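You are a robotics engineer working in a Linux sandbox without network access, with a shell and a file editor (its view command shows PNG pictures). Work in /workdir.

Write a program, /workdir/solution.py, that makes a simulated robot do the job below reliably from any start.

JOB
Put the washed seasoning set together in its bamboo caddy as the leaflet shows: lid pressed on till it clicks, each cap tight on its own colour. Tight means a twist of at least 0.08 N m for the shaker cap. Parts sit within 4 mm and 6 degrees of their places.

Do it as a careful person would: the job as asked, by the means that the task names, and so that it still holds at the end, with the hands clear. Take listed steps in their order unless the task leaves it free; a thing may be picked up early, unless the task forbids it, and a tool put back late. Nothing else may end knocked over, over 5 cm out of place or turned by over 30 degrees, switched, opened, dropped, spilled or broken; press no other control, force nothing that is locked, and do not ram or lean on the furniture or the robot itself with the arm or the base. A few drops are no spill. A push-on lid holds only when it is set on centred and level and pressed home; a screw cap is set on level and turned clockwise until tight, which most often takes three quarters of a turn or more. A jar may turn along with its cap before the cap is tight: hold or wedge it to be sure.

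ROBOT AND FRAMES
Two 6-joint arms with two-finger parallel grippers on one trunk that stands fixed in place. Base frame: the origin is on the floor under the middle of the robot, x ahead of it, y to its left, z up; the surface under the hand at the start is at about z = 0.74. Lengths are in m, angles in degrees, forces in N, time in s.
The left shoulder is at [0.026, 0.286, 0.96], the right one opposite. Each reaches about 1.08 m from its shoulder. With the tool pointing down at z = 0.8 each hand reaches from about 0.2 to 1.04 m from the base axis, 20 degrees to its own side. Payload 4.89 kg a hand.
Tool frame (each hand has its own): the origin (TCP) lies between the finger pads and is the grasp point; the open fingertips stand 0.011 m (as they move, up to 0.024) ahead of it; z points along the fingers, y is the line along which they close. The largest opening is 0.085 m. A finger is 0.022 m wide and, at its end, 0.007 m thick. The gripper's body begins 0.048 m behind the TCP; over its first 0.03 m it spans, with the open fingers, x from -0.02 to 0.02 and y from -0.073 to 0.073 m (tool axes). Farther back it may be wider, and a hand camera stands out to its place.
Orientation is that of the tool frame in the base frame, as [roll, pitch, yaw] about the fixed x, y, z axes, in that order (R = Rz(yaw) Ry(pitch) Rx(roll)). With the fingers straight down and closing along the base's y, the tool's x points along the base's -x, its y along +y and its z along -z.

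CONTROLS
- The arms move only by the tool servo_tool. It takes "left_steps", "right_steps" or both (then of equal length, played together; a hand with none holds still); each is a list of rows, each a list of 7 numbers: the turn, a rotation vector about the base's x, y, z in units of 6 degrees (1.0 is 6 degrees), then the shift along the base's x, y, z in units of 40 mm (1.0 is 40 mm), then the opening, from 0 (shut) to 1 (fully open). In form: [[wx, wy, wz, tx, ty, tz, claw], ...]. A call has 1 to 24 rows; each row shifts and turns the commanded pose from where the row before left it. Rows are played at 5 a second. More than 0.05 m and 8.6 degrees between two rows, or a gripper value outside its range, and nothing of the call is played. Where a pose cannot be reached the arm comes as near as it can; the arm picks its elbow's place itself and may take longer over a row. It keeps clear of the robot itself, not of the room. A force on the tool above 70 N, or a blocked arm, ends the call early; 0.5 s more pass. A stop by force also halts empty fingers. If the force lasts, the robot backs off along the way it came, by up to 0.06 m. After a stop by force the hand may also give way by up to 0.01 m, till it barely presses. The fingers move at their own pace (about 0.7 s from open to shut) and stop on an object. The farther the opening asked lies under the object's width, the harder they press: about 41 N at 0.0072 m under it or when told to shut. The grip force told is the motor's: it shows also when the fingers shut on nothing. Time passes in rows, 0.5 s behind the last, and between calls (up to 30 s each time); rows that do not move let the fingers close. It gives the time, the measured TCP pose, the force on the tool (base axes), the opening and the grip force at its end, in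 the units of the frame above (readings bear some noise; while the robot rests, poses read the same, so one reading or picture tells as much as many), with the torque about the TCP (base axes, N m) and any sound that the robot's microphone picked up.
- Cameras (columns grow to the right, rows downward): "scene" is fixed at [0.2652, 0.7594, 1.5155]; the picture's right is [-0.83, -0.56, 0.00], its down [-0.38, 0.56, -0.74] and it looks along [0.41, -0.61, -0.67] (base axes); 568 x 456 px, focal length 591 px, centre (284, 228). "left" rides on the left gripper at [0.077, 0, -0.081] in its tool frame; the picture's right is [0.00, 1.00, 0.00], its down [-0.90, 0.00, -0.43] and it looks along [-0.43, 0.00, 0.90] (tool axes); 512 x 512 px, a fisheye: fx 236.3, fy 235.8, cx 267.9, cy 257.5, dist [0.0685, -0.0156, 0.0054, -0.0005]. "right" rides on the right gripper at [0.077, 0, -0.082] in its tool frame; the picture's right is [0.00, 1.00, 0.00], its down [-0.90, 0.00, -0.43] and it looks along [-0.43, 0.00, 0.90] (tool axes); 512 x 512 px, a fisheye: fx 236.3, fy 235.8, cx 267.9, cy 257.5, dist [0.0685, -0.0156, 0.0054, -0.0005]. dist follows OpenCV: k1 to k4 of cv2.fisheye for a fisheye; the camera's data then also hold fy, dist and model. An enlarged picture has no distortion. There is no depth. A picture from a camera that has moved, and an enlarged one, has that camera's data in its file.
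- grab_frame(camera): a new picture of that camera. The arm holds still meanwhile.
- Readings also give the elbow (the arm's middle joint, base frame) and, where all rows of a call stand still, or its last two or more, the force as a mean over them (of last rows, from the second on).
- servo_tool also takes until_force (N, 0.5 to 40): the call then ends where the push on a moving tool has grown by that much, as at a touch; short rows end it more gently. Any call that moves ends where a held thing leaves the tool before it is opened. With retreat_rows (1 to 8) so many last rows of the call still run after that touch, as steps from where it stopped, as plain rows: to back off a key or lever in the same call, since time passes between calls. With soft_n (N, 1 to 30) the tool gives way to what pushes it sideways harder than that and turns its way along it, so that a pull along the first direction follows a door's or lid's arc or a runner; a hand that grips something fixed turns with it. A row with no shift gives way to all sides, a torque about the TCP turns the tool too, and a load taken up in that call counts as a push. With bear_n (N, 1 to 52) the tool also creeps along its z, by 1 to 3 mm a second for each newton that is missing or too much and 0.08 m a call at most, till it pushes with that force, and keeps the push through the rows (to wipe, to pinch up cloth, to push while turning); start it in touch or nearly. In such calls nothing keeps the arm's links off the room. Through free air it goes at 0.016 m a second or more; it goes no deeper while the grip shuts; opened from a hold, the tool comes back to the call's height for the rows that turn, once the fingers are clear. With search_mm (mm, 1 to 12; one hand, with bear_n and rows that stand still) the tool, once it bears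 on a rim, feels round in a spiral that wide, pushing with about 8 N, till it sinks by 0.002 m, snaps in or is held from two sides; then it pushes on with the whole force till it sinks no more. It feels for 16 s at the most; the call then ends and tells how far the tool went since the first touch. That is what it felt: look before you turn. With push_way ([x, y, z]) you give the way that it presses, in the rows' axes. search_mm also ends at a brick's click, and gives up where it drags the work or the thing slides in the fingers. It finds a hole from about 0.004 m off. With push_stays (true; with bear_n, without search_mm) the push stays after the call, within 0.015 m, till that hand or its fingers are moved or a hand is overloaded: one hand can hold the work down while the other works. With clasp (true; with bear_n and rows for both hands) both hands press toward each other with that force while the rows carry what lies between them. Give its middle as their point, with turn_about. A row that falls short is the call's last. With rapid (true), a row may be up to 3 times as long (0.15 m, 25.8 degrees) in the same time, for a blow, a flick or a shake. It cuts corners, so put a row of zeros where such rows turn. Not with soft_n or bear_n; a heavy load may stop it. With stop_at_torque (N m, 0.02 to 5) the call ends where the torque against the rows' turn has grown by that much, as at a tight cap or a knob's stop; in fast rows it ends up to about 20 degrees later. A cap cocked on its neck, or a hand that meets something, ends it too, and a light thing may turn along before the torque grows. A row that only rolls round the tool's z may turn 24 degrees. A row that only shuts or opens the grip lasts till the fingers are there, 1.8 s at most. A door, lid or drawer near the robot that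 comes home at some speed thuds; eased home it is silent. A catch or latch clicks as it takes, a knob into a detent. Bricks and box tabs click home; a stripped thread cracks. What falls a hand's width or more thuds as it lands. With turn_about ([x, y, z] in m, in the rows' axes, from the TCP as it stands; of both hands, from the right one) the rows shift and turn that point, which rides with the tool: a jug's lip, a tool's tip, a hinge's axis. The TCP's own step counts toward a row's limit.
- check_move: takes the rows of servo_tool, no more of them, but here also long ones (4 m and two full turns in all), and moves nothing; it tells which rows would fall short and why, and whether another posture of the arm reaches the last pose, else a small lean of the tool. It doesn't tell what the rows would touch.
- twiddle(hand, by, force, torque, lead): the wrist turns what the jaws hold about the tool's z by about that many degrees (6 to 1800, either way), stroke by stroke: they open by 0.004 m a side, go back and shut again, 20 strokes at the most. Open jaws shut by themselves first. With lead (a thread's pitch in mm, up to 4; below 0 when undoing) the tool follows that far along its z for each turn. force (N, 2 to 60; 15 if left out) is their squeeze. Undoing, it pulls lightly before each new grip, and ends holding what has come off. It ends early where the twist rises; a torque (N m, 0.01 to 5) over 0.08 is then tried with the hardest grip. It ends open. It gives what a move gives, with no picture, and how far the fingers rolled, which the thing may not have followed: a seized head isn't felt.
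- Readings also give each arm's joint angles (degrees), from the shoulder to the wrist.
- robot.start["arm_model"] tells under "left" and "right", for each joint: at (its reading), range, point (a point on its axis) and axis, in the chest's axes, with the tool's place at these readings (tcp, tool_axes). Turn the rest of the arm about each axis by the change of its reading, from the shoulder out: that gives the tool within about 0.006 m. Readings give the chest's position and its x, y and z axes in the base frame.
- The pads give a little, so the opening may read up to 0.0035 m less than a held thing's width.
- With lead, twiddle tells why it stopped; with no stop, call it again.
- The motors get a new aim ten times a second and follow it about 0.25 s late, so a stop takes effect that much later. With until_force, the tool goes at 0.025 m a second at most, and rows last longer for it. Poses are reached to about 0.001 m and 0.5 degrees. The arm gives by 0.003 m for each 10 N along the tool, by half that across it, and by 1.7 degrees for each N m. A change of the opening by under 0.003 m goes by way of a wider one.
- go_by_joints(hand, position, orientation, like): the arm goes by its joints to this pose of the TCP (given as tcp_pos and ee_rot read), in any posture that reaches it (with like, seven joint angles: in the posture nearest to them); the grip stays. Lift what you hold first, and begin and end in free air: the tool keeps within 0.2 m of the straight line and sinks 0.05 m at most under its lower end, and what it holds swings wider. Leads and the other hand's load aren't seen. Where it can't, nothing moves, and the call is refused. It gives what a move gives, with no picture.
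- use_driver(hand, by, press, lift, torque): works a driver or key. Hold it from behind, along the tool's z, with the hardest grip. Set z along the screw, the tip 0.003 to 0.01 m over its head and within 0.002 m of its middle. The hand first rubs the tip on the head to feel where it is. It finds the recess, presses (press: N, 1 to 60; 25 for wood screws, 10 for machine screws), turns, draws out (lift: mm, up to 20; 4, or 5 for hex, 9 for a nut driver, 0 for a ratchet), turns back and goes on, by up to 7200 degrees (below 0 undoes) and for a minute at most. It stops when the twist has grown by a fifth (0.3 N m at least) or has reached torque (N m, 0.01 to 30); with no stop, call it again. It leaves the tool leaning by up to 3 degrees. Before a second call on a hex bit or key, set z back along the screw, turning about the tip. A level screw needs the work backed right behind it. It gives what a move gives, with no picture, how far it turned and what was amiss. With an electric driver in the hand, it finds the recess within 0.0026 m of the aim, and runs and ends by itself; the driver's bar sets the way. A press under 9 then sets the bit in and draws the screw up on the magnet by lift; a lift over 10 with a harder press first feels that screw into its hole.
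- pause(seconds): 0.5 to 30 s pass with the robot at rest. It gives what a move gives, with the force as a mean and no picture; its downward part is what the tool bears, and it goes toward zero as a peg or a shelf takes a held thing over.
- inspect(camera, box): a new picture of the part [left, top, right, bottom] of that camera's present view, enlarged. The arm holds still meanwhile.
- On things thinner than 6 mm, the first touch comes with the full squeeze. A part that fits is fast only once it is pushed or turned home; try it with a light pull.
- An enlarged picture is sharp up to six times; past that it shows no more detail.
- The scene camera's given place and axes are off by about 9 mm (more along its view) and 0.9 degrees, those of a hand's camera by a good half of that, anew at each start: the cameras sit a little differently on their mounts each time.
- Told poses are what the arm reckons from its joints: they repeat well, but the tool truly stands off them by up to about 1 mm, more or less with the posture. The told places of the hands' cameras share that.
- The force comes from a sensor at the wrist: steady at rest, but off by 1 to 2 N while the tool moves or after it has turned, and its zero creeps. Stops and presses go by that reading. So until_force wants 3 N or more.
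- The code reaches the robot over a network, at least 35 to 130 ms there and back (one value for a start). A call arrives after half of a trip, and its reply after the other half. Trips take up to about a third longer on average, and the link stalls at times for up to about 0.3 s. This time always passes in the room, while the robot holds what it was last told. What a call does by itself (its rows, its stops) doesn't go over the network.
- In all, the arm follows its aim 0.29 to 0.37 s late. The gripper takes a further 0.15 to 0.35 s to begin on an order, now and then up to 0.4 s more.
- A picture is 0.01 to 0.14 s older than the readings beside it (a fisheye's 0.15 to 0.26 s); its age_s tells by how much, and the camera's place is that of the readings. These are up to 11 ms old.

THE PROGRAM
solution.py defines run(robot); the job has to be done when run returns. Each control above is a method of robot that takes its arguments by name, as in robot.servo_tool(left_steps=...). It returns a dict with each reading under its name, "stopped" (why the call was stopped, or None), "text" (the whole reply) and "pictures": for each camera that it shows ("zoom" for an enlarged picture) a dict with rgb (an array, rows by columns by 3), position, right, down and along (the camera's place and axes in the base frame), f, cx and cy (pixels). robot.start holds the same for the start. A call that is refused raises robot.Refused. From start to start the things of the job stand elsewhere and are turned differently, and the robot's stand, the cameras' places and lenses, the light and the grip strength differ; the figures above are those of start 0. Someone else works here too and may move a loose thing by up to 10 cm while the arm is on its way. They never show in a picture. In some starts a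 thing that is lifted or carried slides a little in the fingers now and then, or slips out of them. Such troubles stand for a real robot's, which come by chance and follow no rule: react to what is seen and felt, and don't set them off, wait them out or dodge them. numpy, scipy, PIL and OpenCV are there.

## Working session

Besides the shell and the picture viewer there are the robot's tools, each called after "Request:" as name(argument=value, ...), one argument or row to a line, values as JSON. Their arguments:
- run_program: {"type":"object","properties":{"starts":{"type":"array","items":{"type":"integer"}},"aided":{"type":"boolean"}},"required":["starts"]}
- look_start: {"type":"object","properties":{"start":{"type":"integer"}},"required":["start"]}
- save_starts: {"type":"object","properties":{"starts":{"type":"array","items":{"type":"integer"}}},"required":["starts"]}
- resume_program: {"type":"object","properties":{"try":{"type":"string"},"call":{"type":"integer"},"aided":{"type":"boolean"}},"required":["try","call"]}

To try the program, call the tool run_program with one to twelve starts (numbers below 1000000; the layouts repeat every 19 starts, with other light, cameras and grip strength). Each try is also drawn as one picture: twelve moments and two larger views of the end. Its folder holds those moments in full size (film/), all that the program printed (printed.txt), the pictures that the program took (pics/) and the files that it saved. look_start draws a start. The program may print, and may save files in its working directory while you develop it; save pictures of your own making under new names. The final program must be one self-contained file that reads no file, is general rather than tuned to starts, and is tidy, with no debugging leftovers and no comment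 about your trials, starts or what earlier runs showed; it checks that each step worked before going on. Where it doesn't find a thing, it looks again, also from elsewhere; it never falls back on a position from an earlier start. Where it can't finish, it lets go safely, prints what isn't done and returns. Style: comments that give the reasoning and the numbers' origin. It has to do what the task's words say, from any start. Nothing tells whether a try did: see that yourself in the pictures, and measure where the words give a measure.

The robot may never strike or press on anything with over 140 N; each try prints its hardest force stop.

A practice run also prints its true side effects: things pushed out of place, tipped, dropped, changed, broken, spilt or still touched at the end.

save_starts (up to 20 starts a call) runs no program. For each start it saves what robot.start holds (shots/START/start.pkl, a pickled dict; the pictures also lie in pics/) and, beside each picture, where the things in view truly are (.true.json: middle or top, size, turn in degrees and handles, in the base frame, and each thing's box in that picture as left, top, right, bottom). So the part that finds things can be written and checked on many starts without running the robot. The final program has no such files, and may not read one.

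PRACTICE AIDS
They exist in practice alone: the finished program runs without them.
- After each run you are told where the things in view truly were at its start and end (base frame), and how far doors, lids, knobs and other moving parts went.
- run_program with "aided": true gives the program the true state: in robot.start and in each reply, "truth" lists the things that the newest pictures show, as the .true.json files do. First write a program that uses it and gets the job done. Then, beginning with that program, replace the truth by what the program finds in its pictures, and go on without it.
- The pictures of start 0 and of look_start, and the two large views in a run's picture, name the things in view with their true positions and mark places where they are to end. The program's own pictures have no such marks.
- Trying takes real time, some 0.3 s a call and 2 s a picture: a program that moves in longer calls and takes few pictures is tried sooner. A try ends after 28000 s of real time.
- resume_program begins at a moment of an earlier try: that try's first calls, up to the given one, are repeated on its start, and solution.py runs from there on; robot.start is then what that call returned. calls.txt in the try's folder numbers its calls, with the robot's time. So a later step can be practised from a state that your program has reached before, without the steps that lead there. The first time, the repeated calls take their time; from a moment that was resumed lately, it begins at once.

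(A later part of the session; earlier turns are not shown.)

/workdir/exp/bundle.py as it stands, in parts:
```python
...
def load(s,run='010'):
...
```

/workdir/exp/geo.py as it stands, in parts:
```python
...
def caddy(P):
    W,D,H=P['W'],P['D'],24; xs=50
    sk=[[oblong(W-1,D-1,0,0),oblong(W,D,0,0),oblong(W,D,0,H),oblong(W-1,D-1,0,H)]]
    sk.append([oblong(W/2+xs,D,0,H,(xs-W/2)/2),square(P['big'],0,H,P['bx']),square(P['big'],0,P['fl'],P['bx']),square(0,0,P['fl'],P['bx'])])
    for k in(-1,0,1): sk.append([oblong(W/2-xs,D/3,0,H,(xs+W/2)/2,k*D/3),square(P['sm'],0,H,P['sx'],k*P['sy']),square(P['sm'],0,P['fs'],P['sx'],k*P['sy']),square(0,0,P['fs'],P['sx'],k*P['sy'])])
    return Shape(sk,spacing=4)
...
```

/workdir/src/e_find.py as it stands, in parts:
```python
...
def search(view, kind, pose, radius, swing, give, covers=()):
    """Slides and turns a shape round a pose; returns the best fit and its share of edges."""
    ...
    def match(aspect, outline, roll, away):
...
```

```bash
cd /workdir && cat > tools/endcheck.py <<'EOF'
"""Montage per start: the last close view of the tub before the lid is on (well + dipper), and the review view of the caddy."""
import sys,glob,json,cv2,numpy as np
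run=sys.argv[1]; tiles=[]
for d in sorted(glob.glob(f'/workdir/runs/{run}_start*')):
    if sys.argv[2:] and d.split('start')[-1] not in sys.argv[2:]: continue
    fs=sorted(glob.glob(d+'/pics/*.png'))
    best=None
    for f in fs[30:]:
        im=cv2.imread(f); j=json.load(open(f[:-3]+'json')); h=cv2.cvtColor(im,cv2.COLOR_BGR2HSV).astype(int)
        n=im.shape[0]; c=h[n//5:4*n//5,n//5:4*n//5]
        lime=((abs(c[...,0]*2-92)<14)&(c[...,1]>120)).mean(); org=((abs(c[...,0]*2-17)<9)&(c[...,1]>120)).mean()
        if lime>0.02 and org>0.03 and 'zoom' in f: best=f
    for f in (best,fs[-5]):
        im=cv2.resize(cv2.imread(f),(250,250),interpolation=cv2.INTER_AREA) if f else np.zeros((250,250,3),np.uint8)
        cv2.putText(im,d.split('start')[-1],(4,16),0,0.55,(0,255,255),2); tiles.append(im)
while len(tiles)%6: tiles.append(tiles[0]*0)
cv2.imwrite(f'/workdir/v/end_{run}.png',np.vstack([np.hstack(tiles[i:i+6]) for i in range(0,len(tiles),6)]))
EOF
python3 tools/endcheck.py 033
```

```text
(no output)
```

View /workdir/v/end_033.png

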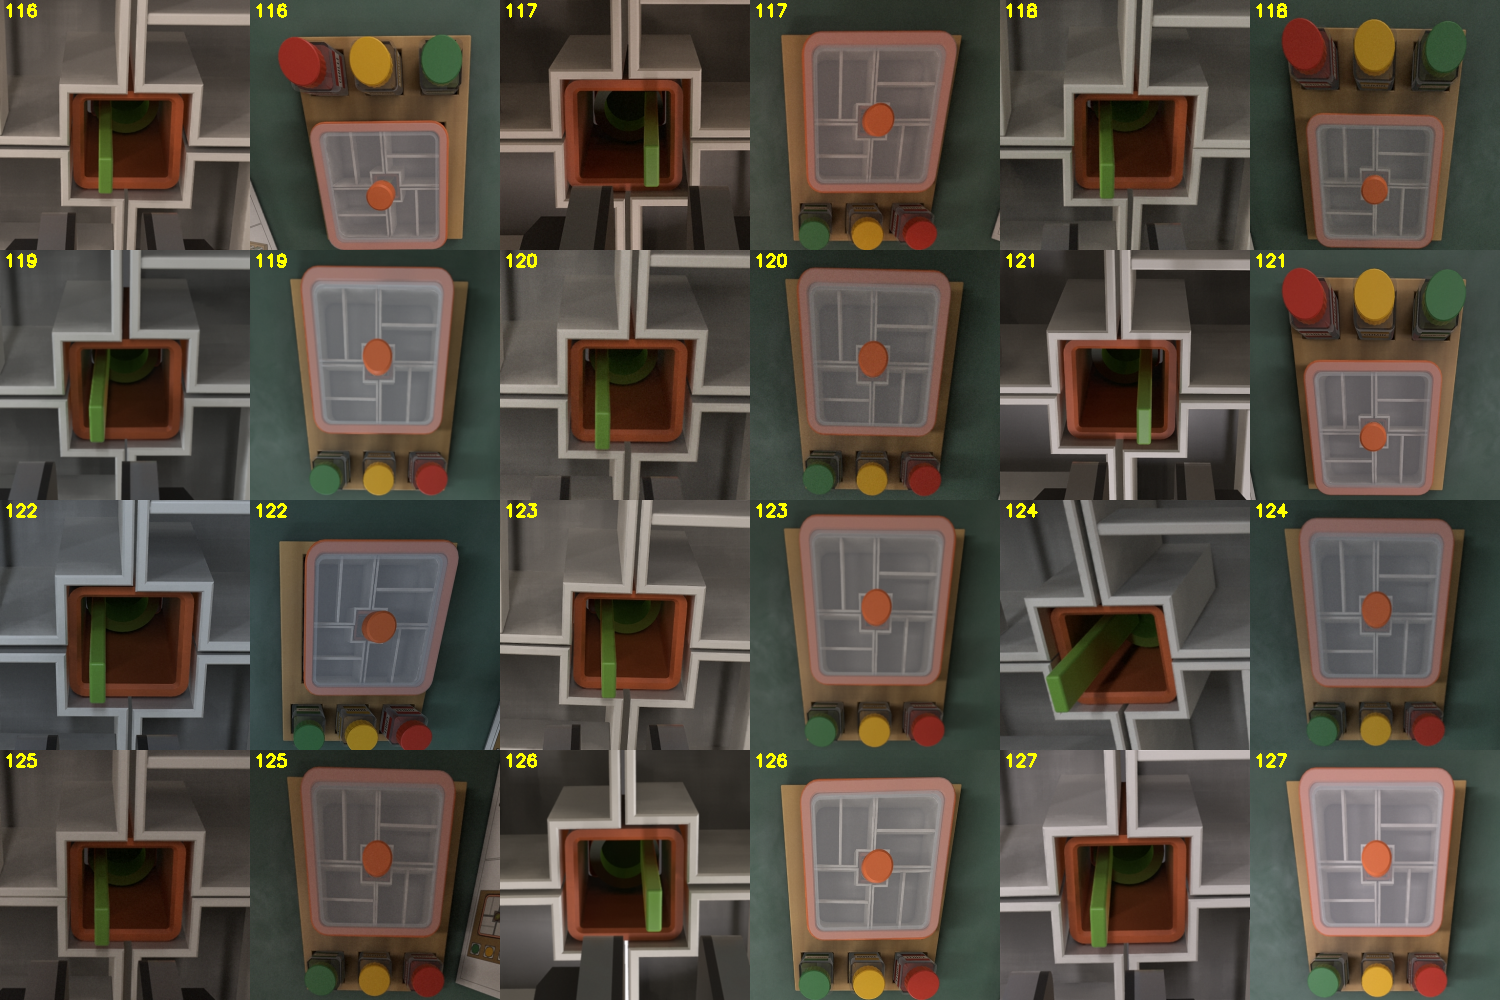

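View /workdir/runs/033_start124/film.png

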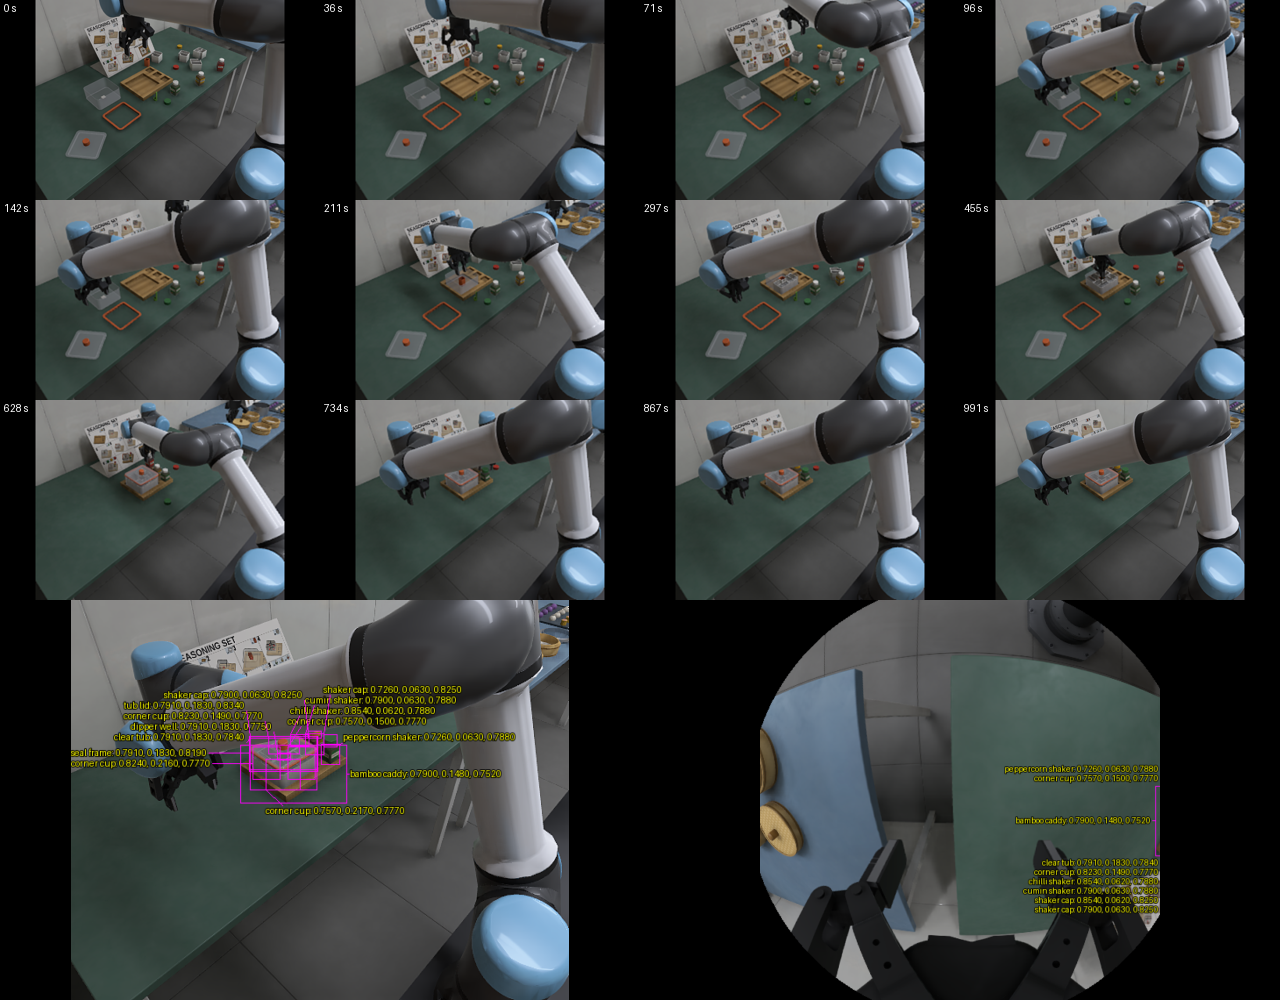

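```bash
cd /workdir && cmp solution.py runs/033_start116/solution.py && echo "solution.py is the build of run 033" && cp -r src /tmp/src_033 && ls runs | tail -2
```

```text
solution.py is the build of run 033
033_start126
033_start127
```

Request:
run_program(
  starts=[128,129,130,131,132,133,134,135,136,137,138,139],
)

```text
start 128: the program ran to its end; ended at 902 s after 503 calls; force stops 0; side effects: none; picture: runs/034_start128/film.png
truly, at the start (base frame, m): clear tub middle [0.869, 0.379, 0.776], turned 82.0 degrees; dipper well middle [0.656, 0.079, 0.763], turned -164.0 degrees; corner cup middle [0.734, -0.043, 0.765], turned 172.0 degrees; corner cup middle [0.634, -0.364, 0.765], turned -56.0 degrees; corner cup middle [0.949, -0.149, 0.765], turned -76.0 degrees; corner cup middle [0.793, -0.222, 0.765], turned 99.0 degrees; little dipper middle [0.642, 0.015, 0.77], turned 126.0 degrees; seal frame middle [0.627, 0.361, 0.745], turned -86.0 degrees; chilli shaker middle [0.636, -0.179, 0.78], turned 7.0 degrees; cumin shaker middle [0.59, -0.054, 0.78], turned 169.0 degrees; peppercorn shaker middle [0.773, -0.123, 0.78], turned -15.0 degrees; tub lid middle [0.68, 0.591, 0.756], turned -105.0 degrees; shaker cap middle [0.708, -0.118, 0.748], turned -16.0 degrees; shaker cap middle [0.602, 0.174, 0.748], turned -106.0 degrees; shaker cap middle [0.576, 0.022, 0.748], turned 175.0 degrees; bamboo caddy middle [0.79, 0.147, 0.752], turned -90.0 degrees
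truly, at the end (base frame, m): clear tub middle [0.791, 0.185, 0.784], turned 90.0 degrees; dipper well middle [0.791, 0.185, 0.775], turned 179.0 degrees; corner cup middle [0.757, 0.153, 0.777], turned -180.0 degrees; corner cup middle [0.823, 0.151, 0.777], turned -90.0 degrees; corner cup middle [0.825, 0.218, 0.777], turned 0.0 degrees; corner cup middle [0.757, 0.219, 0.777], turned 90.0 degrees; little dipper middle [0.79, 0.186, 0.788], turned -90.0 degrees; seal frame middle [0.791, 0.186, 0.819], turned -90.0 degrees; chilli shaker middle [0.855, 0.062, 0.788], turned 0.0 degrees; cumin shaker middle [0.79, 0.062, 0.788], turned 179.0 degrees; peppercorn shaker middle [0.727, 0.062, 0.788], turned 0.0 degrees; tub lid middle [0.791, 0.185, 0.834], turned -180.0 degrees; shaker cap middle [0.855, 0.062, 0.825], turned 179.0 degrees; shaker cap middle [0.79, 0.062, 0.825], turned 59.0 degrees; shaker cap middle [0.727, 0.062, 0.825], turned -5.0 degrees; bamboo caddy middle [0.79, 0.148, 0.752], turned -90.0 degrees
Trouble: the tub is not where it was.

start 129: the program ran to its end; ended at 944 s after 552 calls; force stops 0; side effects: none; picture: runs/034_start129/film.png
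truly, at the start (base frame, m): clear tub middle [0.915, 0.333, 0.776], turned -14.0 degrees; dipper well middle [0.725, 0.164, 0.763], turned -163.0 degrees; corner cup middle [0.804, -0.202, 0.765], turned -176.0 degrees; corner cup middle [0.734, 0.025, 0.765], turned -23.0 degrees; corner cup middle [0.733, -0.105, 0.765], turned 73.0 degrees; corner cup middle [0.765, -0.418, 0.765], turned 156.0 degrees; little dipper middle [1.043, -0.051, 0.77], turned -61.0 degrees; seal frame middle [0.72, 0.314, 0.745], turned -97.0 degrees; chilli shaker middle [1.003, -0.308, 0.78], turned -12.0 degrees; cumin shaker middle [0.919, -0.223, 0.78], turned 21.0 degrees; peppercorn shaker middle [0.675, -0.294, 0.78], turned 132.0 degrees; tub lid middle [0.796, 0.556, 0.756], turned 26.0 degrees; shaker cap middle [0.898, -0.069, 0.748], turned 118.0 degrees; shaker cap middle [0.717, -0.215, 0.748], turned -14.0 degrees; shaker cap middle [0.788, -0.301, 0.748], turned 43.0 degrees
truly, at the end (base frame, m): clear tub middle [0.892, 0.134, 0.784], turned -1.0 degrees; corner cup middle [0.859, 0.101, 0.777], turned 179.0 degrees; corner cup middle [0.859, 0.168, 0.777], turned 89.0 degrees; corner cup middle [0.925, 0.1, 0.777], turned -91.0 degrees; corner cup middle [0.926, 0.166, 0.777], turned -1.0 degrees; little dipper middle [0.892, 0.133, 0.788], turned -90.0 degrees; seal frame middle [0.893, 0.134, 0.819], turned -91.0 degrees; chilli shaker middle [0.954, 0.012, 0.788], turned -1.0 degrees; cumin shaker middle [0.89, 0.013, 0.788], turned 89.0 degrees; peppercorn shaker middle [0.826, 0.014, 0.788], turned 179.0 degrees; tub lid middle [0.892, 0.134, 0.834], turned -1.0 degrees; shaker cap middle [0.954, 0.012, 0.825], turned -63.0 degrees; shaker cap middle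 [0.89, 0.013, 0.825], turned 180.0 degrees; shaker cap middle [0.826, 0.014, 0.825], turned -123.0 degrees
Trouble: the dipper needs another grasp.
Trouble: the green cap is not where it was.

start 130: the program ran to its end; ended at 1009 s after 545 calls; force stops 0; side effects: none; picture: runs/034_start130/film.png
truly, at the start (base frame, m): clear tub middle [0.884, 0.3, 0.776], turned 113.0 degrees; dipper well middle [0.612, -0.107, 0.763], turned -21.0 degrees; corner cup middle [0.967, -0.141, 0.765], turned -91.0 degrees; corner cup middle [0.901, -0.441, 0.765], turned 46.0 degrees; corner cup middle [0.866, -0.194, 0.765], turned 96.0 degrees; corner cup middle [0.925, -0.315, 0.765], turned -150.0 degrees; little dipper middle [0.753, -0.151, 0.77], turned -34.0 degrees; seal frame middle [0.655, 0.27, 0.745], turned -95.0 degrees; chilli shaker middle [0.789, -0.223, 0.78], turned -172.0 degrees; cumin shaker middle [0.699, -0.117, 0.78], turned -96.0 degrees; peppercorn shaker middle [0.776, -0.312, 0.78], turned -163.0 degrees; tub lid middle [0.749, 0.499, 0.756], turned 22.0 degrees; shaker cap middle [0.646, -0.204, 0.748], turned -34.0 degrees; shaker cap middle [0.721, -0.239, 0.748], turned 116.0 degrees; shaker cap middle [0.621, 0.151, 0.748], turned -35.0 degrees; bamboo caddy middle [0.84, 0.047, 0.752], turned -90.0 degrees
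truly, at the end (base frame, m): clear tub middle [0.841, 0.083, 0.784], turned 89.0 degrees; dipper well middle [0.841, 0.082, 0.775], turned -1.0 degrees; corner cup middle [0.875, 0.115, 0.777], turned -1.0 degrees; corner cup middle [0.809, 0.116, 0.777], turned 89.0 degrees; corner cup middle [0.807, 0.05, 0.777], turned 179.0 degrees; corner cup middle [0.874, 0.048, 0.777], turned -91.0 degrees; little dipper middle [0.841, 0.082, 0.788], turned -91.0 degrees; seal frame middle [0.842, 0.083, 0.819], turned -91.0 degrees; chilli shaker middle [0.903, -0.039, 0.788], turned 179.0 degrees; cumin shaker middle [0.84, -0.038, 0.788], turned -91.0 degrees; peppercorn shaker middle [0.776, -0.038, 0.788], turned 179.0 degrees; tub lid middle [0.841, 0.083, 0.834], turned -1.0 degrees; shaker cap middle [0.903, -0.039, 0.825], turned 160.0 degrees; shaker cap middle [0.84, -0.038, 0.825], turned -51.0 degrees; shaker cap middle [0.776, -0.038, 0.825], turned 129.0 degrees
Trouble: the fingers met something at the dipper well.
Trouble: the yellow shaker is not where it was.

start 131: the program ran to its end; ended at 915 s after 504 calls; force stops 0; side effects: none; picture: runs/034_start131/film.png
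truly, at the start (base frame, m): clear tub middle [0.805, 0.296, 0.776], turned 79.0 degrees; dipper well middle [0.615, 0.124, 0.763], turned 105.0 degrees; corner cup middle [0.631, -0.022, 0.765], turned -83.0 degrees; corner cup middle [0.833, -0.348, 0.765], turned 116.0 degrees; corner cup middle [0.622, -0.117, 0.765], turned -165.0 degrees; corner cup middle [0.561, -0.284, 0.765], turned 17.0 degrees; little dipper middle [0.932, 0.125, 0.77], turned 165.0 degrees; seal frame middle [0.619, 0.293, 0.745], turned -79.0 degrees; chilli shaker middle [0.716, -0.403, 0.78], turned -68.0 degrees; cumin shaker middle [0.742, -0.224, 0.78], turned -122.0 degrees; peppercorn shaker middle [0.839, -0.229, 0.78], turned -89.0 degrees; tub lid middle [0.772, 0.493, 0.756], turned -146.0 degrees; shaker cap middle [0.721, -0.327, 0.748], turned -109.0 degrees; shaker cap middle [0.633, 0.055, 0.748], turned -84.0 degrees; shaker cap middle [0.537, -0.121, 0.748], turned -128.0 degrees; bamboo caddy middle [0.79, 0.047, 0.752], turned -90.0 degrees
truly, at the end (base frame, m): clear tub middle [0.79, 0.085, 0.784], turned 90.0 degrees; dipper well middle [0.791, 0.085, 0.775], turned 90.0 degrees; corner cup middle [0.824, 0.051, 0.777], turned -90.0 degrees; corner cup middle [0.757, 0.119, 0.777], turned 89.0 degrees; corner cup middle [0.757, 0.052, 0.777], turned 179.0 degrees; corner cup middle [0.824, 0.118, 0.777], turned 0.0 degrees; little dipper middle [0.791, 0.085, 0.788], turned -91.0 degrees; seal frame middle [0.79, 0.085, 0.819], turned -91.0 degrees; chilli shaker middle [0.854, -0.038, 0.788], turned 0.0 degrees; cumin shaker middle [0.79, -0.038, 0.788], turned -90.0 degrees; peppercorn shaker middle [0.726, -0.037, 0.788], turned -90.0 degrees;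 tub lid middle [0.79, 0.085, 0.834], turned 179.0 degrees; shaker cap middle [0.854, -0.038, 0.825], turned 85.0 degrees; shaker cap middle [0.79, -0.038, 0.825], turned 96.0 degrees; shaker cap middle [0.726, -0.037, 0.825], turned 52.0 degrees
Trouble: stopped in row 3 (left hand): the held thing left the tool; the commanded pose is now the measured one.

start 132: the program ran to its end; ended at 935 s after 537 calls; force stops 0; side effects: none; picture: runs/034_start132/film.png
truly, at the start (base frame, m): clear tub middle [0.921, 0.341, 0.776], turned 178.0 degrees; dipper well middle [0.655, 0.464, 0.763], turned -100.0 degrees; corner cup middle [0.922, -0.129, 0.765], turned 108.0 degrees; corner cup middle [0.762, -0.304, 0.765], turned 12.0 degrees; corner cup middle [1.034, -0.307, 0.765], turned -161.0 degrees; corner cup middle [0.875, -0.264, 0.765], turned -25.0 degrees; little dipper middle [0.594, 0.101, 0.77], turned 28.0 degrees; seal frame middle [0.717, 0.337, 0.745], turned -87.0 degrees; chilli shaker middle [0.714, -0.078, 0.78], turned 140.0 degrees; cumin shaker middle [0.729, -0.189, 0.78], turned -178.0 degrees; peppercorn shaker middle [0.627, -0.208, 0.78], turned -129.0 degrees; tub lid middle [0.787, 0.585, 0.756], turned -163.0 degrees; shaker cap middle [0.662, 0.017, 0.748], turned -24.0 degrees; shaker cap middle [0.795, -0.165, 0.748], turned 169.0 degrees; shaker cap middle [0.66, 0.117, 0.748], turned -94.0 degrees
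truly, at the end (base frame, m): clear tub middle [0.842, 0.134, 0.784], turned 179.0 degrees; dipper well middle [0.841, 0.134, 0.775], turned -91.0 degrees; corner cup middle [0.808, 0.102, 0.777], turned 179.0 degrees; corner cup middle [0.808, 0.168, 0.777], turned 89.0 degrees; corner cup middle [0.875, 0.167, 0.777], turned -1.0 degrees; corner cup middle [0.873, 0.1, 0.777], turned -91.0 degrees; seal frame middle [0.842, 0.134, 0.819], turned -91.0 degrees; chilli shaker middle [0.904, 0.012, 0.788], turned 179.0 degrees; cumin shaker middle [0.84, 0.013, 0.788], turned 179.0 degrees; peppercorn shaker middle [0.776, 0.013, 0.788], turned -91.0 degrees; tub lid middle [0.842, 0.134, 0.834], turned 180.0 degrees; shaker cap middle [0.904, 0.012, 0.825], turned 155.0 degrees; shaker cap middle [0.84, 0.013, 0.825], turned 2.0 degrees; shaker cap middle [0.776, 0.013, 0.825], turned 70.0 degrees
Trouble: the tub is not where it was.

start 133: the program ran to its end; ended at 822 s after 468 calls; force stops 0; side effects: none; picture: runs/034_start133/film.png
truly, at the start (base frame, m): clear tub middle [0.802, 0.28, 0.776], turned 180.0 degrees; dipper well middle [0.622, -0.039, 0.763], turned 126.0 degrees; corner cup middle [0.564, -0.121, 0.765], turned 146.0 degrees; corner cup middle [0.642, -0.469, 0.765], turned -57.0 degrees; corner cup middle [0.73, -0.144, 0.765], turned 11.0 degrees; corner cup middle [0.951, -0.285, 0.765], turned -19.0 degrees; little dipper middle [0.611, 0.061, 0.77], turned 145.0 degrees; seal frame middle [0.627, 0.257, 0.745], turned -92.0 degrees; chilli shaker middle [0.632, -0.359, 0.78], turned 163.0 degrees; cumin shaker middle [0.761, -0.319, 0.78], turned 66.0 degrees; peppercorn shaker middle [0.684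, -0.23, 0.78], turned -66.0 degrees; tub lid middle [0.719, 0.482, 0.756], turned -5.0 degrees; shaker cap middle [0.586, -0.21, 0.748], turned 61.0 degrees; shaker cap middle [0.603, 0.119, 0.748], turned 46.0 degrees; shaker cap middle [0.825, -0.202, 0.748], turned 31.0 degrees; bamboo caddy middle [0.79, 0.047, 0.752], turned -90.0 degrees
truly, at the end (base frame, m): clear tub middle [0.792, 0.086, 0.784], turned 179.0 degrees; dipper well middle [0.792, 0.085, 0.775], turned 179.0 degrees; corner cup middle [0.759, 0.052, 0.777], turned 179.0 degrees; corner cup middle [0.825, 0.052, 0.777], turned -91.0 degrees; corner cup middle [0.825, 0.119, 0.777], turned 0.0 degrees; corner cup middle [0.759, 0.119, 0.777], turned 89.0 degrees; little dipper middle [0.792, 0.086, 0.788], turned -91.0 degrees; seal frame middle [0.792, 0.086, 0.819], turned -90.0 degrees; chilli shaker middle [0.854, -0.038, 0.788], turned 180.0 degrees; cumin shaker middle [0.79, -0.037, 0.788], turned 89.0 degrees; peppercorn shaker middle [0.726, -0.036, 0.788], turned -91.0 degrees; tub lid middle [0.792, 0.086, 0.834], turned 0.0 degrees; shaker cap middle [0.854, -0.038, 0.825], turned -104.0 degrees; shaker cap middle [0.79, -0.037, 0.825], turned -150.0 degrees; shaker cap middle [0.726, -0.036, 0.825], turned -136.0 degrees

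start 134: the program ran to its end; ended at 1063 s after 583 calls; force stops 0; side effects: none; picture: runs/034_start134/film.png
truly, at the start (base frame, m): clear tub middle [0.921, 0.353, 0.776], turned -94.0 degrees; dipper well middle [0.584, 0.167, 0.763], turned -106.0 degrees; corner cup middle [0.925, -0.094, 0.765], turned -70.0 degrees; corner cup middle [1.048, -0.206, 0.765], turned 155.0 degrees; corner cup middle [0.659, -0.27, 0.765], turned 137.0 degrees; corner cup middle [0.801, -0.179, 0.765], turned -109.0 degrees; little dipper middle [0.731, -0.069, 0.77], turned -88.0 degrees; seal frame middle [0.723, 0.334, 0.745], turned 83.0 degrees; chilli shaker middle [0.719, -0.411, 0.78], turned -102.0 degrees; cumin shaker middle [0.866, -0.304, 0.78], turned 119.0 degrees; peppercorn shaker middle [0.871, -0.397, 0.78], turned 109.0 degrees; tub lid middle [0.721, 0.521, 0.756], turned -77.0 degrees; shaker cap middle [0.636, -0.064, 0.748], turned 18.0 degrees; shaker cap middle [0.881, -0.221, 0.748], turned 5.0 degrees; shaker cap middle [0.67, 0.134, 0.748], turned -172.0 degrees; bamboo caddy middle [0.84, 0.097, 0.752], turned -90.0 degrees
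truly, at the end (base frame, m): clear tub middle [0.84, 0.134, 0.784], turned -90.0 degrees; dipper well middle [0.839, 0.134, 0.775], turned -90.0 degrees; corner cup middle [0.806, 0.101, 0.777], turned 180.0 degrees; corner cup middle [0.873, 0.166, 0.777], turned 0.0 degrees; corner cup middle [0.873, 0.1, 0.777], turned -91.0 degrees; corner cup middle [0.806, 0.167, 0.777], turned 89.0 degrees; little dipper middle [0.838, 0.133, 0.788], turned -89.0 degrees; seal frame middle [0.84, 0.133, 0.819], turned 90.0 degrees; chilli shaker middle [0.904, 0.012, 0.788], turned -1.0 degrees; cumin shaker middle [0.84, 0.012, 0.788], turned 179.0 degrees; peppercorn shaker middle [0.776, 0.012, 0.788], turned 179.0 degrees; tub lid middle [0.84, 0.134, 0.834], turned -90.0 degrees; shaker cap middle [0.904, 0.012, 0.825], turned -149.0 degrees; shaker cap middle [0.84, 0.012, 0.825], turned -161.0 degrees; shaker cap middle [0.776, 0.012, 0.825], turned -11.0 degrees
Trouble: stopped in row 10 (left hand): the held thing left the tool; the commanded pose is now the measured one.
Trouble: stopped in row 14 (left hand): the held thing left the tool; the commanded pose is now the measured one.
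Trouble: stopped in row 11 (left hand): the held thing left the tool; the commanded pose is now the measured one.

start 135: the program ran to its end; ended at 1012 s after 557 calls; force stops 0; side effects: none; picture: runs/034_start135/film.png
truly, at the start (base frame, m): clear tub middle [0.875, 0.246, 0.776], turned -95.0 degrees; dipper well middle [0.791, -0.168, 0.763], turned -68.0 degrees; corner cup middle [0.872, -0.187, 0.765], turned -108.0 degrees; corner cup middle [0.834, -0.296, 0.765], turned 114.0 degrees; corner cup middle [0.674, -0.356, 0.765], turned 12.0 degrees; corner cup middle [0.607, -0.103, 0.765], turned -40.0 degrees; little dipper middle [0.584, -0.271, 0.77], turned 178.0 degrees; seal frame middle [0.653, 0.109, 0.745], turned 91.0 degrees; chilli shaker middle [0.677, -0.486, 0.78], turned -5.0 degrees; cumin shaker middle [0.954, -0.428, 0.78], turned 86.0 degrees; peppercorn shaker middle [0.783, -0.377, 0.78], turned -177.0 degrees; tub lid middle [0.859, 0.448, 0.756], turned 35.0 degrees; shaker cap middle [0.689, -0.207, 0.748], turned 4.0 degrees; shaker cap middle [0.612, -0.012, 0.748], turned -124.0 degrees; shaker cap middle [0.958, -0.258, 0.748], turned -111.0 degrees; bamboo caddy middle [0.84, -0.003, 0.752], turned -90.0 degrees
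truly, at the end (base frame, m): clear tub middle [0.841, 0.035, 0.784], turned 179.0 degrees; dipper well middle [0.841, 0.034, 0.775], turned -91.0 degrees; corner cup middle [0.873, 0.001, 0.777], turned -91.0 degrees; corner cup middle [0.807, 0.002, 0.777], turned 179.0 degrees; corner cup middle [0.808, 0.069, 0.777], turned 89.0 degrees; corner cup middle [0.875, 0.067, 0.777], turned -1.0 degrees; little dipper middle [0.84, 0.034, 0.788], turned -91.0 degrees; seal frame middle [0.841, 0.035, 0.819], turned 89.0 degrees; chilli shaker middle [0.904, -0.089, 0.788], turned 0.0 degrees; cumin shaker middle [0.84, -0.088, 0.788], turned 89.0 degrees; peppercorn shaker middle [0.776, -0.087, 0.788], turned 179.0 degrees; tub lid middle [0.841, 0.035, 0.834], turned -1.0 degrees; shaker cap middle [0.904, -0.089, 0.825], turned -177.0 degrees; shaker cap middle [0.84, -0.088, 0.825], turned 40.0 degrees; shaker cap middle [0.776, -0.087, 0.825], turned 83.0 degrees
Trouble: stopped in row 9 (left hand): the held thing left the tool; the commanded pose is now the measured one.
Trouble: the corner cup is not where it was.
Trouble: stopped in row 8 (left hand): the held thing left the tool; the commanded pose is now the measured one.
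Trouble: the red shaker has slipped out.

start 136: the program ran to its end; ended at 942 s after 522 calls; force stops 0; side effects: none; picture: runs/034_start136/film.png
truly, at the start (base frame, m): clear tub middle [0.952, 0.296, 0.776], turned 86.0 degrees; dipper well middle [0.826, 0.238, 0.763], turned 103.0 degrees; corner cup middle [0.983, -0.22, 0.765], turned 99.0 degrees; corner cup middle [0.849, -0.237, 0.765], turned -110.0 degrees; corner cup middle [0.887, -0.474, 0.765], turned -62.0 degrees; corner cup middle [0.735, -0.176, 0.765], turned 106.0 degrees; little dipper middle [0.834, -0.127, 0.77], turned 174.0 degrees; seal frame middle [0.704, 0.268, 0.745], turned 99.0 degrees; chilli shaker middle [0.688, -0.052, 0.78], turned 24.0 degrees; cumin shaker middle [0.724, -0.345, 0.78], turned -163.0 degrees; peppercorn shaker middle [0.805, -0.364, 0.78], turned -31.0 degrees; tub lid middle [0.798, 0.477, 0.756], turned -97.0 degrees; shaker cap middle [0.881, -0.133, 0.748], turned -7.0 degrees; shaker cap middle [0.63, -0.146, 0.748], turned 166.0 degrees; shaker cap middle [0.602, -0.031, 0.748], turned 103.0 degrees
truly, at the end (base frame, m): clear tub middle [0.841, 0.087, 0.784], turned 90.0 degrees; dipper well middle [0.841, 0.087, 0.775], turned 89.0 degrees; corner cup middle [0.808, 0.12, 0.777], turned 90.0 degrees; corner cup middle [0.874, 0.119, 0.777], turned 0.0 degrees; corner cup middle [0.874, 0.054, 0.777], turned -90.0 degrees; corner cup middle [0.808, 0.054, 0.777], turned 180.0 degrees; little dipper middle [0.841, 0.086, 0.788], turned -89.0 degrees; seal frame middle [0.841, 0.087, 0.819], turned 90.0 degrees; chilli shaker middle [0.904, -0.037, 0.788], turned 0.0 degrees; cumin shaker middle [0.841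, -0.037, 0.788], turned -180.0 degrees; peppercorn shaker middle [0.777, -0.037, 0.788], turned 0.0 degrees; tub lid middle [0.841, 0.087, 0.834], turned -90.0 degrees; shaker cap middle [0.904, -0.037, 0.825], turned 174.0 degrees; shaker cap middle [0.841, -0.037, 0.825], turned -14.0 degrees; shaker cap middle [0.777, -0.037, 0.825], turned -77.0 degrees

start 137: the program ran to its end; ended at 796 s after 460 calls; force stops 0; side effects: none; picture: runs/034_start137/film.png
truly, at the start (base frame, m): clear tub middle [0.863, 0.169, 0.776], turned -101.0 degrees; dipper well middle [0.859, -0.208, 0.763], turned 91.0 degrees; corner cup middle [0.856, -0.538, 0.765], turned 156.0 degrees; corner cup middle [0.652, -0.356, 0.765], turned 87.0 degrees; corner cup middle [0.778, -0.407, 0.765], turned 6.0 degrees; corner cup middle [0.948, -0.355, 0.765], turned 115.0 degrees; little dipper middle [0.86, -0.278, 0.77], turned 10.0 degrees; seal frame middle [0.648, 0.229, 0.745], turned -135.0 degrees; chilli shaker middle [0.637, -0.566, 0.78], turned -98.0 degrees; cumin shaker middle [0.651, -0.44, 0.78], turned 157.0 degrees; peppercorn shaker middle [0.725, -0.255, 0.78], turned -135.0 degrees; tub lid middle [0.738, 0.432, 0.756], turned 77.0 degrees; shaker cap middle [0.647, -0.264, 0.748], turned -8.0 degrees; shaker cap middle [0.58, -0.459, 0.748], turned -136.0 degrees; shaker cap middle [0.93, -0.261, 0.748], turned -21.0 degrees; bamboo caddy middle [0.79, -0.053, 0.752], turned -90.0 degrees
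truly, at the end (base frame, m): clear tub middle [0.791, -0.015, 0.784], turned -91.0 degrees; dipper well middle [0.791, -0.015, 0.775], turned 89.0 degrees; corner cup middle [0.824, -0.049, 0.777], turned -92.0 degrees; corner cup middle [0.757, -0.048, 0.777], turned 179.0 degrees; corner cup middle [0.825, 0.017, 0.777], turned -1.0 degrees; corner cup middle [0.759, 0.019, 0.777], turned 88.0 degrees; little dipper middle [0.791, -0.015, 0.788], turned -92.0 degrees; seal frame middle [0.791, -0.015, 0.819], turned 179.0 degrees; chilli shaker middle [0.854, -0.139, 0.788], turned -92.0 degrees; cumin shaker middle [0.79, -0.137, 0.788], turned 179.0 degrees; peppercorn shaker middle [0.726, -0.137, 0.788], turned -91.0 degrees; tub lid middle [0.791, -0.015, 0.834], turned -1.0 degrees; shaker cap middle [0.854, -0.139, 0.825], turned -175.0 degrees; shaker cap middle [0.79, -0.137, 0.825], turned 72.0 degrees; shaker cap middle [0.726, -0.137, 0.825], turned 173.0 degrees

start 138: the program ran to its end; ended at 852 s after 485 calls; force stops 0; side effects: none; picture: runs/034_start138/film.png
truly, at the start (base frame, m): clear tub middle [0.845, 0.407, 0.776], turned -177.0 degrees; dipper well middle [0.638, 0.142, 0.763], turned -79.0 degrees; corner cup middle [0.724, -0.144, 0.765], turned -83.0 degrees; corner cup middle [0.918, -0.184, 0.765], turned 37.0 degrees; corner cup middle [0.785, -0.041, 0.765], turned -16.0 degrees; corner cup middle [0.814, -0.179, 0.765], turned 171.0 degrees; little dipper middle [0.669, -0.013, 0.77], turned -126.0 degrees; seal frame middle [0.638, 0.384, 0.745], turned -15.0 degrees; chilli shaker middle [0.614, -0.311, 0.78], turned -159.0 degrees; cumin shaker middle [0.909, -0.317, 0.78], turned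 -170.0 degrees; peppercorn shaker middle [0.923, -0.066, 0.78], turned 149.0 degrees; tub lid middle [0.746, 0.632, 0.756], turned 102.0 degrees; shaker cap middle [0.726, -0.232, 0.748], turned 68.0 degrees; shaker cap middle [0.806, -0.393, 0.748], turned 17.0 degrees; shaker cap middle [0.578, -0.103, 0.748], turned -84.0 degrees; bamboo caddy middle [0.79, 0.147, 0.752], turned -90.0 degrees
truly, at the end (base frame, m): clear tub middle [0.789, 0.186, 0.784], turned 180.0 degrees; dipper well middle [0.789, 0.186, 0.775], turned -90.0 degrees; corner cup middle [0.822, 0.219, 0.777], turned 0.0 degrees; corner cup middle [0.756, 0.153, 0.777], turned -180.0 degrees; corner cup middle [0.821, 0.153, 0.777], turned -91.0 degrees; corner cup middle [0.756, 0.22, 0.777], turned 90.0 degrees; seal frame middle [0.788, 0.186, 0.819], turned 0.0 degrees; chilli shaker middle [0.854, 0.063, 0.788], turned -91.0 degrees; cumin shaker middle [0.79, 0.063, 0.788], turned 180.0 degrees; peppercorn shaker middle [0.726, 0.063, 0.788], turned 90.0 degrees; tub lid middle [0.789, 0.186, 0.834], turned 90.0 degrees; shaker cap middle [0.854, 0.063, 0.825], turned -98.0 degrees; shaker cap middle [0.79, 0.063, 0.825], turned -134.0 degrees; shaker cap middle [0.726, 0.063, 0.825], turned 111.0 degrees; bamboo caddy middle [0.79, 0.148, 0.752], turned -90.0 degrees
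Trouble: the seal frame is not where it was.

start 139: the program ran to its end; ended at 866 s after 481 calls; force stops 0; side effects: none; picture: runs/034_start139/film.png
truly, at the start (base frame, m): clear tub middle [0.872, 0.402, 0.776], turned -86.0 degrees; dipper well middle [0.66, 0.546, 0.763], turned -168.0 degrees; corner cup middle [0.815, -0.039, 0.765], turned -119.0 degrees; corner cup middle [0.92, -0.053, 0.765], turned -101.0 degrees; corner cup middle [0.693, -0.141, 0.765], turned -41.0 degrees; corner cup middle [0.963, -0.192, 0.765], turned 40.0 degrees; little dipper middle [0.613, 0.264, 0.77], turned 177.0 degrees; seal frame middle [0.654, 0.38, 0.745], turned -101.0 degrees; chilli shaker middle [0.799, -0.203, 0.78], turned -100.0 degrees; cumin shaker middle [0.754, -0.299, 0.78], turned -22.0 degrees; peppercorn shaker middle [0.685, -0.253, 0.78], turned -106.0 degrees; tub lid middle [0.823, 0.614, 0.756], turned -31.0 degrees; shaker cap middle [0.641, -0.038, 0.748], turned -153.0 degrees; shaker cap middle [0.574, -0.041, 0.748], turned -125.0 degrees; shaker cap middle [0.579, 0.158, 0.748], turned -157.0 degrees; bamboo caddy middle [0.79, 0.147, 0.752], turned -90.0 degrees
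truly, at the end (base frame, m): clear tub middle [0.792, 0.184, 0.784], turned -90.0 degrees; corner cup middle [0.825, 0.151, 0.777], turned -90.0 degrees; corner cup middle [0.758, 0.15, 0.777], turned -180.0 degrees; corner cup middle [0.825, 0.217, 0.777], turned 0.0 degrees; corner cup middle [0.758, 0.217, 0.777], turned 90.0 degrees; seal frame middle [0.792, 0.184, 0.819], turned -90.0 degrees; chilli shaker middle [0.855, 0.062, 0.788], turned -90.0 degrees; cumin shaker middle [0.791, 0.062, 0.788], turned 0.0 degrees; peppercorn shaker middle [0.727, 0.062, 0.788], turned -91.0 degrees; tub lid middle [0.792, 0.184, 0.834], turned -90.0 degrees; shaker cap middle [0.855, 0.062, 0.825], turned 43.0 degrees; shaker cap middle [0.791, 0.062, 0.825], turned 70.0 degrees; shaker cap middle [0.727, 0.062, 0.825], turned 7.0 degrees; bamboo caddy middle [0.791, 0.148, 0.752], turned -90.0 degrees
Trouble: the tub is not where it was.
```

```bash
cd /workdir && python3 tools/endcheck.py 034 129 132 138 139 135 130 && python3 - <<'EOF'
import glob,re,collections
C=collections.Counter(); seen=set()
for f in sorted(glob.glob('runs/*/log.txt')):
    s=int(re.search(r'start(\d+)',f).group(1)); plan=None
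    for l in open(f):
        if ' PLAN ' in l: plan=re.match(r' (.*?) (left|right)',l.split('PLAN')[1]).groups()
        if 'TROUBLE' in l and ('left the tool' in l or 'slipped out' in l) and s<900 and (s,plan) not in seen:
            seen.add((s,plan)); C[plan]+=1
print(C)
EOF
for r in 033 034; do for d in runs/${r}_start*; do n=$(grep -c "left the tool\|slipped out" $d/printed.txt); [ $n -gt 0 ] && echo -n "${d##*start}:$n "; done; done; echo; cat runs/03[34]_start*/printed.txt | sed 's/row [0-9]*/row N/' | sort | uniq -c; sed -n '105,150p' runs/034_start130/calls.txt | tr '\n' ';'; ls runs/034_start130/pics/*.png | sed 's/.*\///' | sed -n '36,60p' | tr '\n' ' '
```

```text
116:2 117:1 124:2 125:2 131:1 134:3 135:3 
     13 Trouble: stopped in row N (left hand): the held thing left the tool; the commanded pose is now the measured one.
      3 Trouble: the corner cup is not where it was.
      2 Trouble: the dipper needs another grasp.
      1 Trouble: the fingers met something at the dipper well.
      2 Trouble: the green cap is not where it was.
      1 Trouble: the red shaker has slipped out.
      1 Trouble: the seal frame is not where it was.
      3 Trouble: the tub is not where it was.
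      1 Trouble: the yellow shaker is not where it was.
105 189.4 s servo_tool;106 191.9 s servo_tool;107 193.5 s servo_tool;108 195.5 s servo_tool;109 196.6 s pause;110 196.8 s inspect;111 201.6 s servo_tool;112 202.8 s pause;113 202.9 s grab_frame;114 203.0 s inspect;115 204.1 s servo_tool;116 205.9 s servo_tool;117 208.7 s servo_tool;118 209.8 s pause;119 214.5 s servo_tool;120 215.6 s pause;121 215.7 s grab_frame;122 218.2 s servo_tool;123 219.3 s pause;124 224.1 s servo_tool;125 225.2 s pause;126 229.2 s servo_tool;127 230.3 s pause;128 230.5 s grab_frame;129 231.0 s inspect;130 231.1 s inspect;131 231.2 s inspect;132 231.4 s inspect;133 231.5 s inspect;134 234.0 s servo_tool;135 235.1 s pause;136 235.2 s inspect;137 251.5 s servo_tool;138 252.6 s pause;139 258.0 s servo_tool;140 259.1 s pause;141 259.3 s grab_frame;142 259.5 s inspect;143 260.5 s servo_tool;144 262.5 s servo_tool;145 264.1 s servo_tool;146 265.9 s servo_tool;147 271.4 s servo_tool;148 272.5 s pause;149 272.6 s inspect;150 272.8 s inspect;103_zoom.png 104_zoom.png 106_zoom.png 107_zoom.png 108_zoom.png 111_right.png 112_zoom.png 119_left.png 120_zoom.png 121_zoom.png 129_zoom.png 130_zoom.png 137_zoom.png 140_left.png 141_zoom.png 150_left.png 158_right.png 159_zoom.png 160_zoom.png 161_zoom.png 162_zoom.png 163_zoom.png 166_zoom.png 172_left.png 173_zoom.png Traceback (most recent call last):
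  File "<stdin>", line 6, in <module>
AttributeError: 'NoneType' object has no attribute 'groups'
```

View /workdir/v/end_034.png

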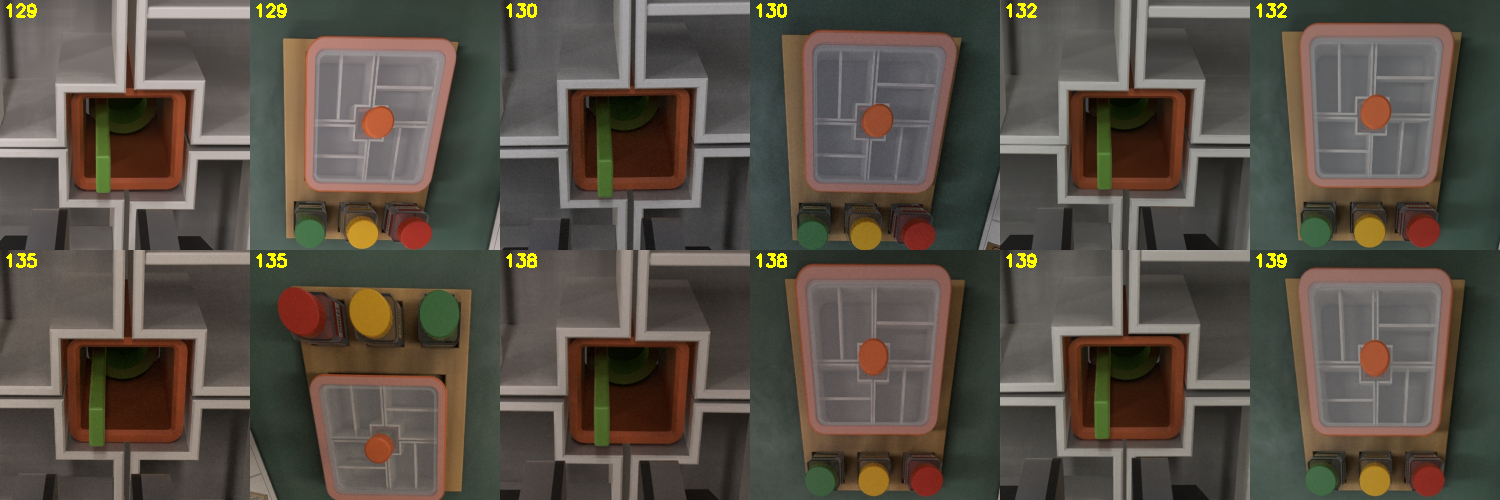

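```bash
cd /workdir && python3 - <<'EOF'
import glob,re,collections,json,cv2,numpy as np
C=collections.Counter(); N=collections.Counter(); seen=set()
for f in sorted(glob.glob('runs/*/log.txt')):
    s=int(re.search(r'start(\d+)',f).group(1)); plan=None
    if s>=900: continue
    for l in open(f):
        m=' PLAN ' in l and re.match(r' (.*?) (left|right)',l.split('PLAN')[1])
        if m: plan=(m[1].split()[-1],m[2]); N[plan]+=1
        if 'TROUBLE' in l and ('left the tool' in l or 'slipped out' in l) and (s,plan) not in seen:
            seen.add((s,plan)); C[plan]+=1
for k in sorted(N): print(k,C[k],'/',N[k],end='; ')
print()
tiles=[]
for n in ('140_left','141_zoom','150_left','172_left'):
    im=cv2.resize(cv2.imread(f'runs/034_start130/pics/{n}.png'),(400,400)); cv2.putText(im,n,(4,16),0,0.55,(0,255,255),2); tiles.append(im)
cv2.imwrite('v/met130.png',np.hstack(tiles))
EOF
head -c 600 runs/034_start134/calls.txt | tr '\n' ';'; grep -v "servo_tool$\|pause$\|inspect$\|grab_frame$" runs/034_start134/calls.txt | head
```

```text
('cap', 'left') 1 / 86; ('cap', 'right') 3 / 176; ('cup', 'left') 3 / 191; ('cup', 'right') 5 / 239; ('dipper', 'left') 2 / 86; ('dipper', 'right') 0 / 35; ('frame', 'left') 3 / 81; ('frame', 'right') 0 / 5; ('lid', 'left') 5 / 104; ('shaker', 'left') 1 / 44; ('shaker', 'right') 3 / 230; ('tub', 'left') 6 / 102; ('well', 'left') 1 / 83; ('well', 'right') 0 / 14; 
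1 2.8 s servo_tool;2 3.9 s pause;3 7.9 s servo_tool;4 9.0 s pause;5 9.0 s grab_frame;6 12.4 s inspect;7 15.6 s servo_tool;8 16.6 s pause;9 16.7 s grab_frame;10 20.7 s servo_tool;11 21.8 s pause;12 21.8 s grab_frame;13 26.1 s servo_tool;14 27.1 s pause;15 27.1 s grab_frame;16 31.2 s servo_tool;17 32.2 s pause;18 32.3 s grab_frame;19 35.4 s servo_tool;20 36.4 s pause;21 36.4 s inspect;22 40.7 s servo_tool;23 41.7 s pause;24 41.8 s inspect;25 46.0 s servo_tool;26 47.1 s pause;27 47.1 s inspect;28 51.4 s servo_tool;29 52.4 s pause;30 52.5 s inspect;31 58.1 s servo_tool;32 59.6 s servo_tool;33 60.6
```

View /workdir/v/met130.png

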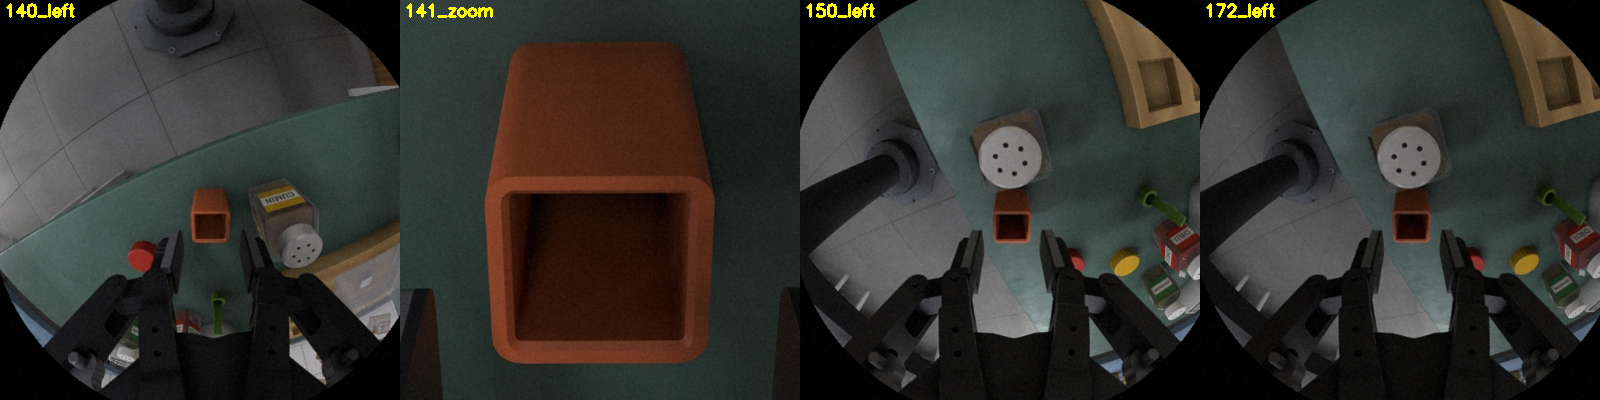

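```bash
cd /workdir && python3 - <<'EOF'
import glob,json,cv2,numpy as np
tiles=[]
for r,s in [('033',116),('033',117),('033',124),('033',125),('034',131),('034',134),('034',135)]:
    fs=sorted(glob.glob(f'runs/{r}_start{s}/pics/*.png')); J=[json.load(open(f[:-3]+'json')) for f in fs]
    z=[j['position'][2] for j in J]
    for i in range(30,len(fs)):
        if 'zoom' not in fs[i] and z[i]>1.1 and z[i-1]<1.03 and 'zoom' in fs[i-1]:
            im=cv2.resize(cv2.imread(fs[i-1]),(170,170),interpolation=cv2.INTER_AREA); cv2.putText(im,f'{s}:{fs[i-1].split("/")[-1][:3]}',(4,16),0,0.5,(0,255,255),2); tiles.append(im)
while len(tiles)%9: tiles.append(tiles[0]*0)
cv2.imwrite('v/slips.png',np.vstack([np.hstack(tiles[i:i+9]) for i in range(0,len(tiles),9)]))
EOF
```

```text
(no output)
```

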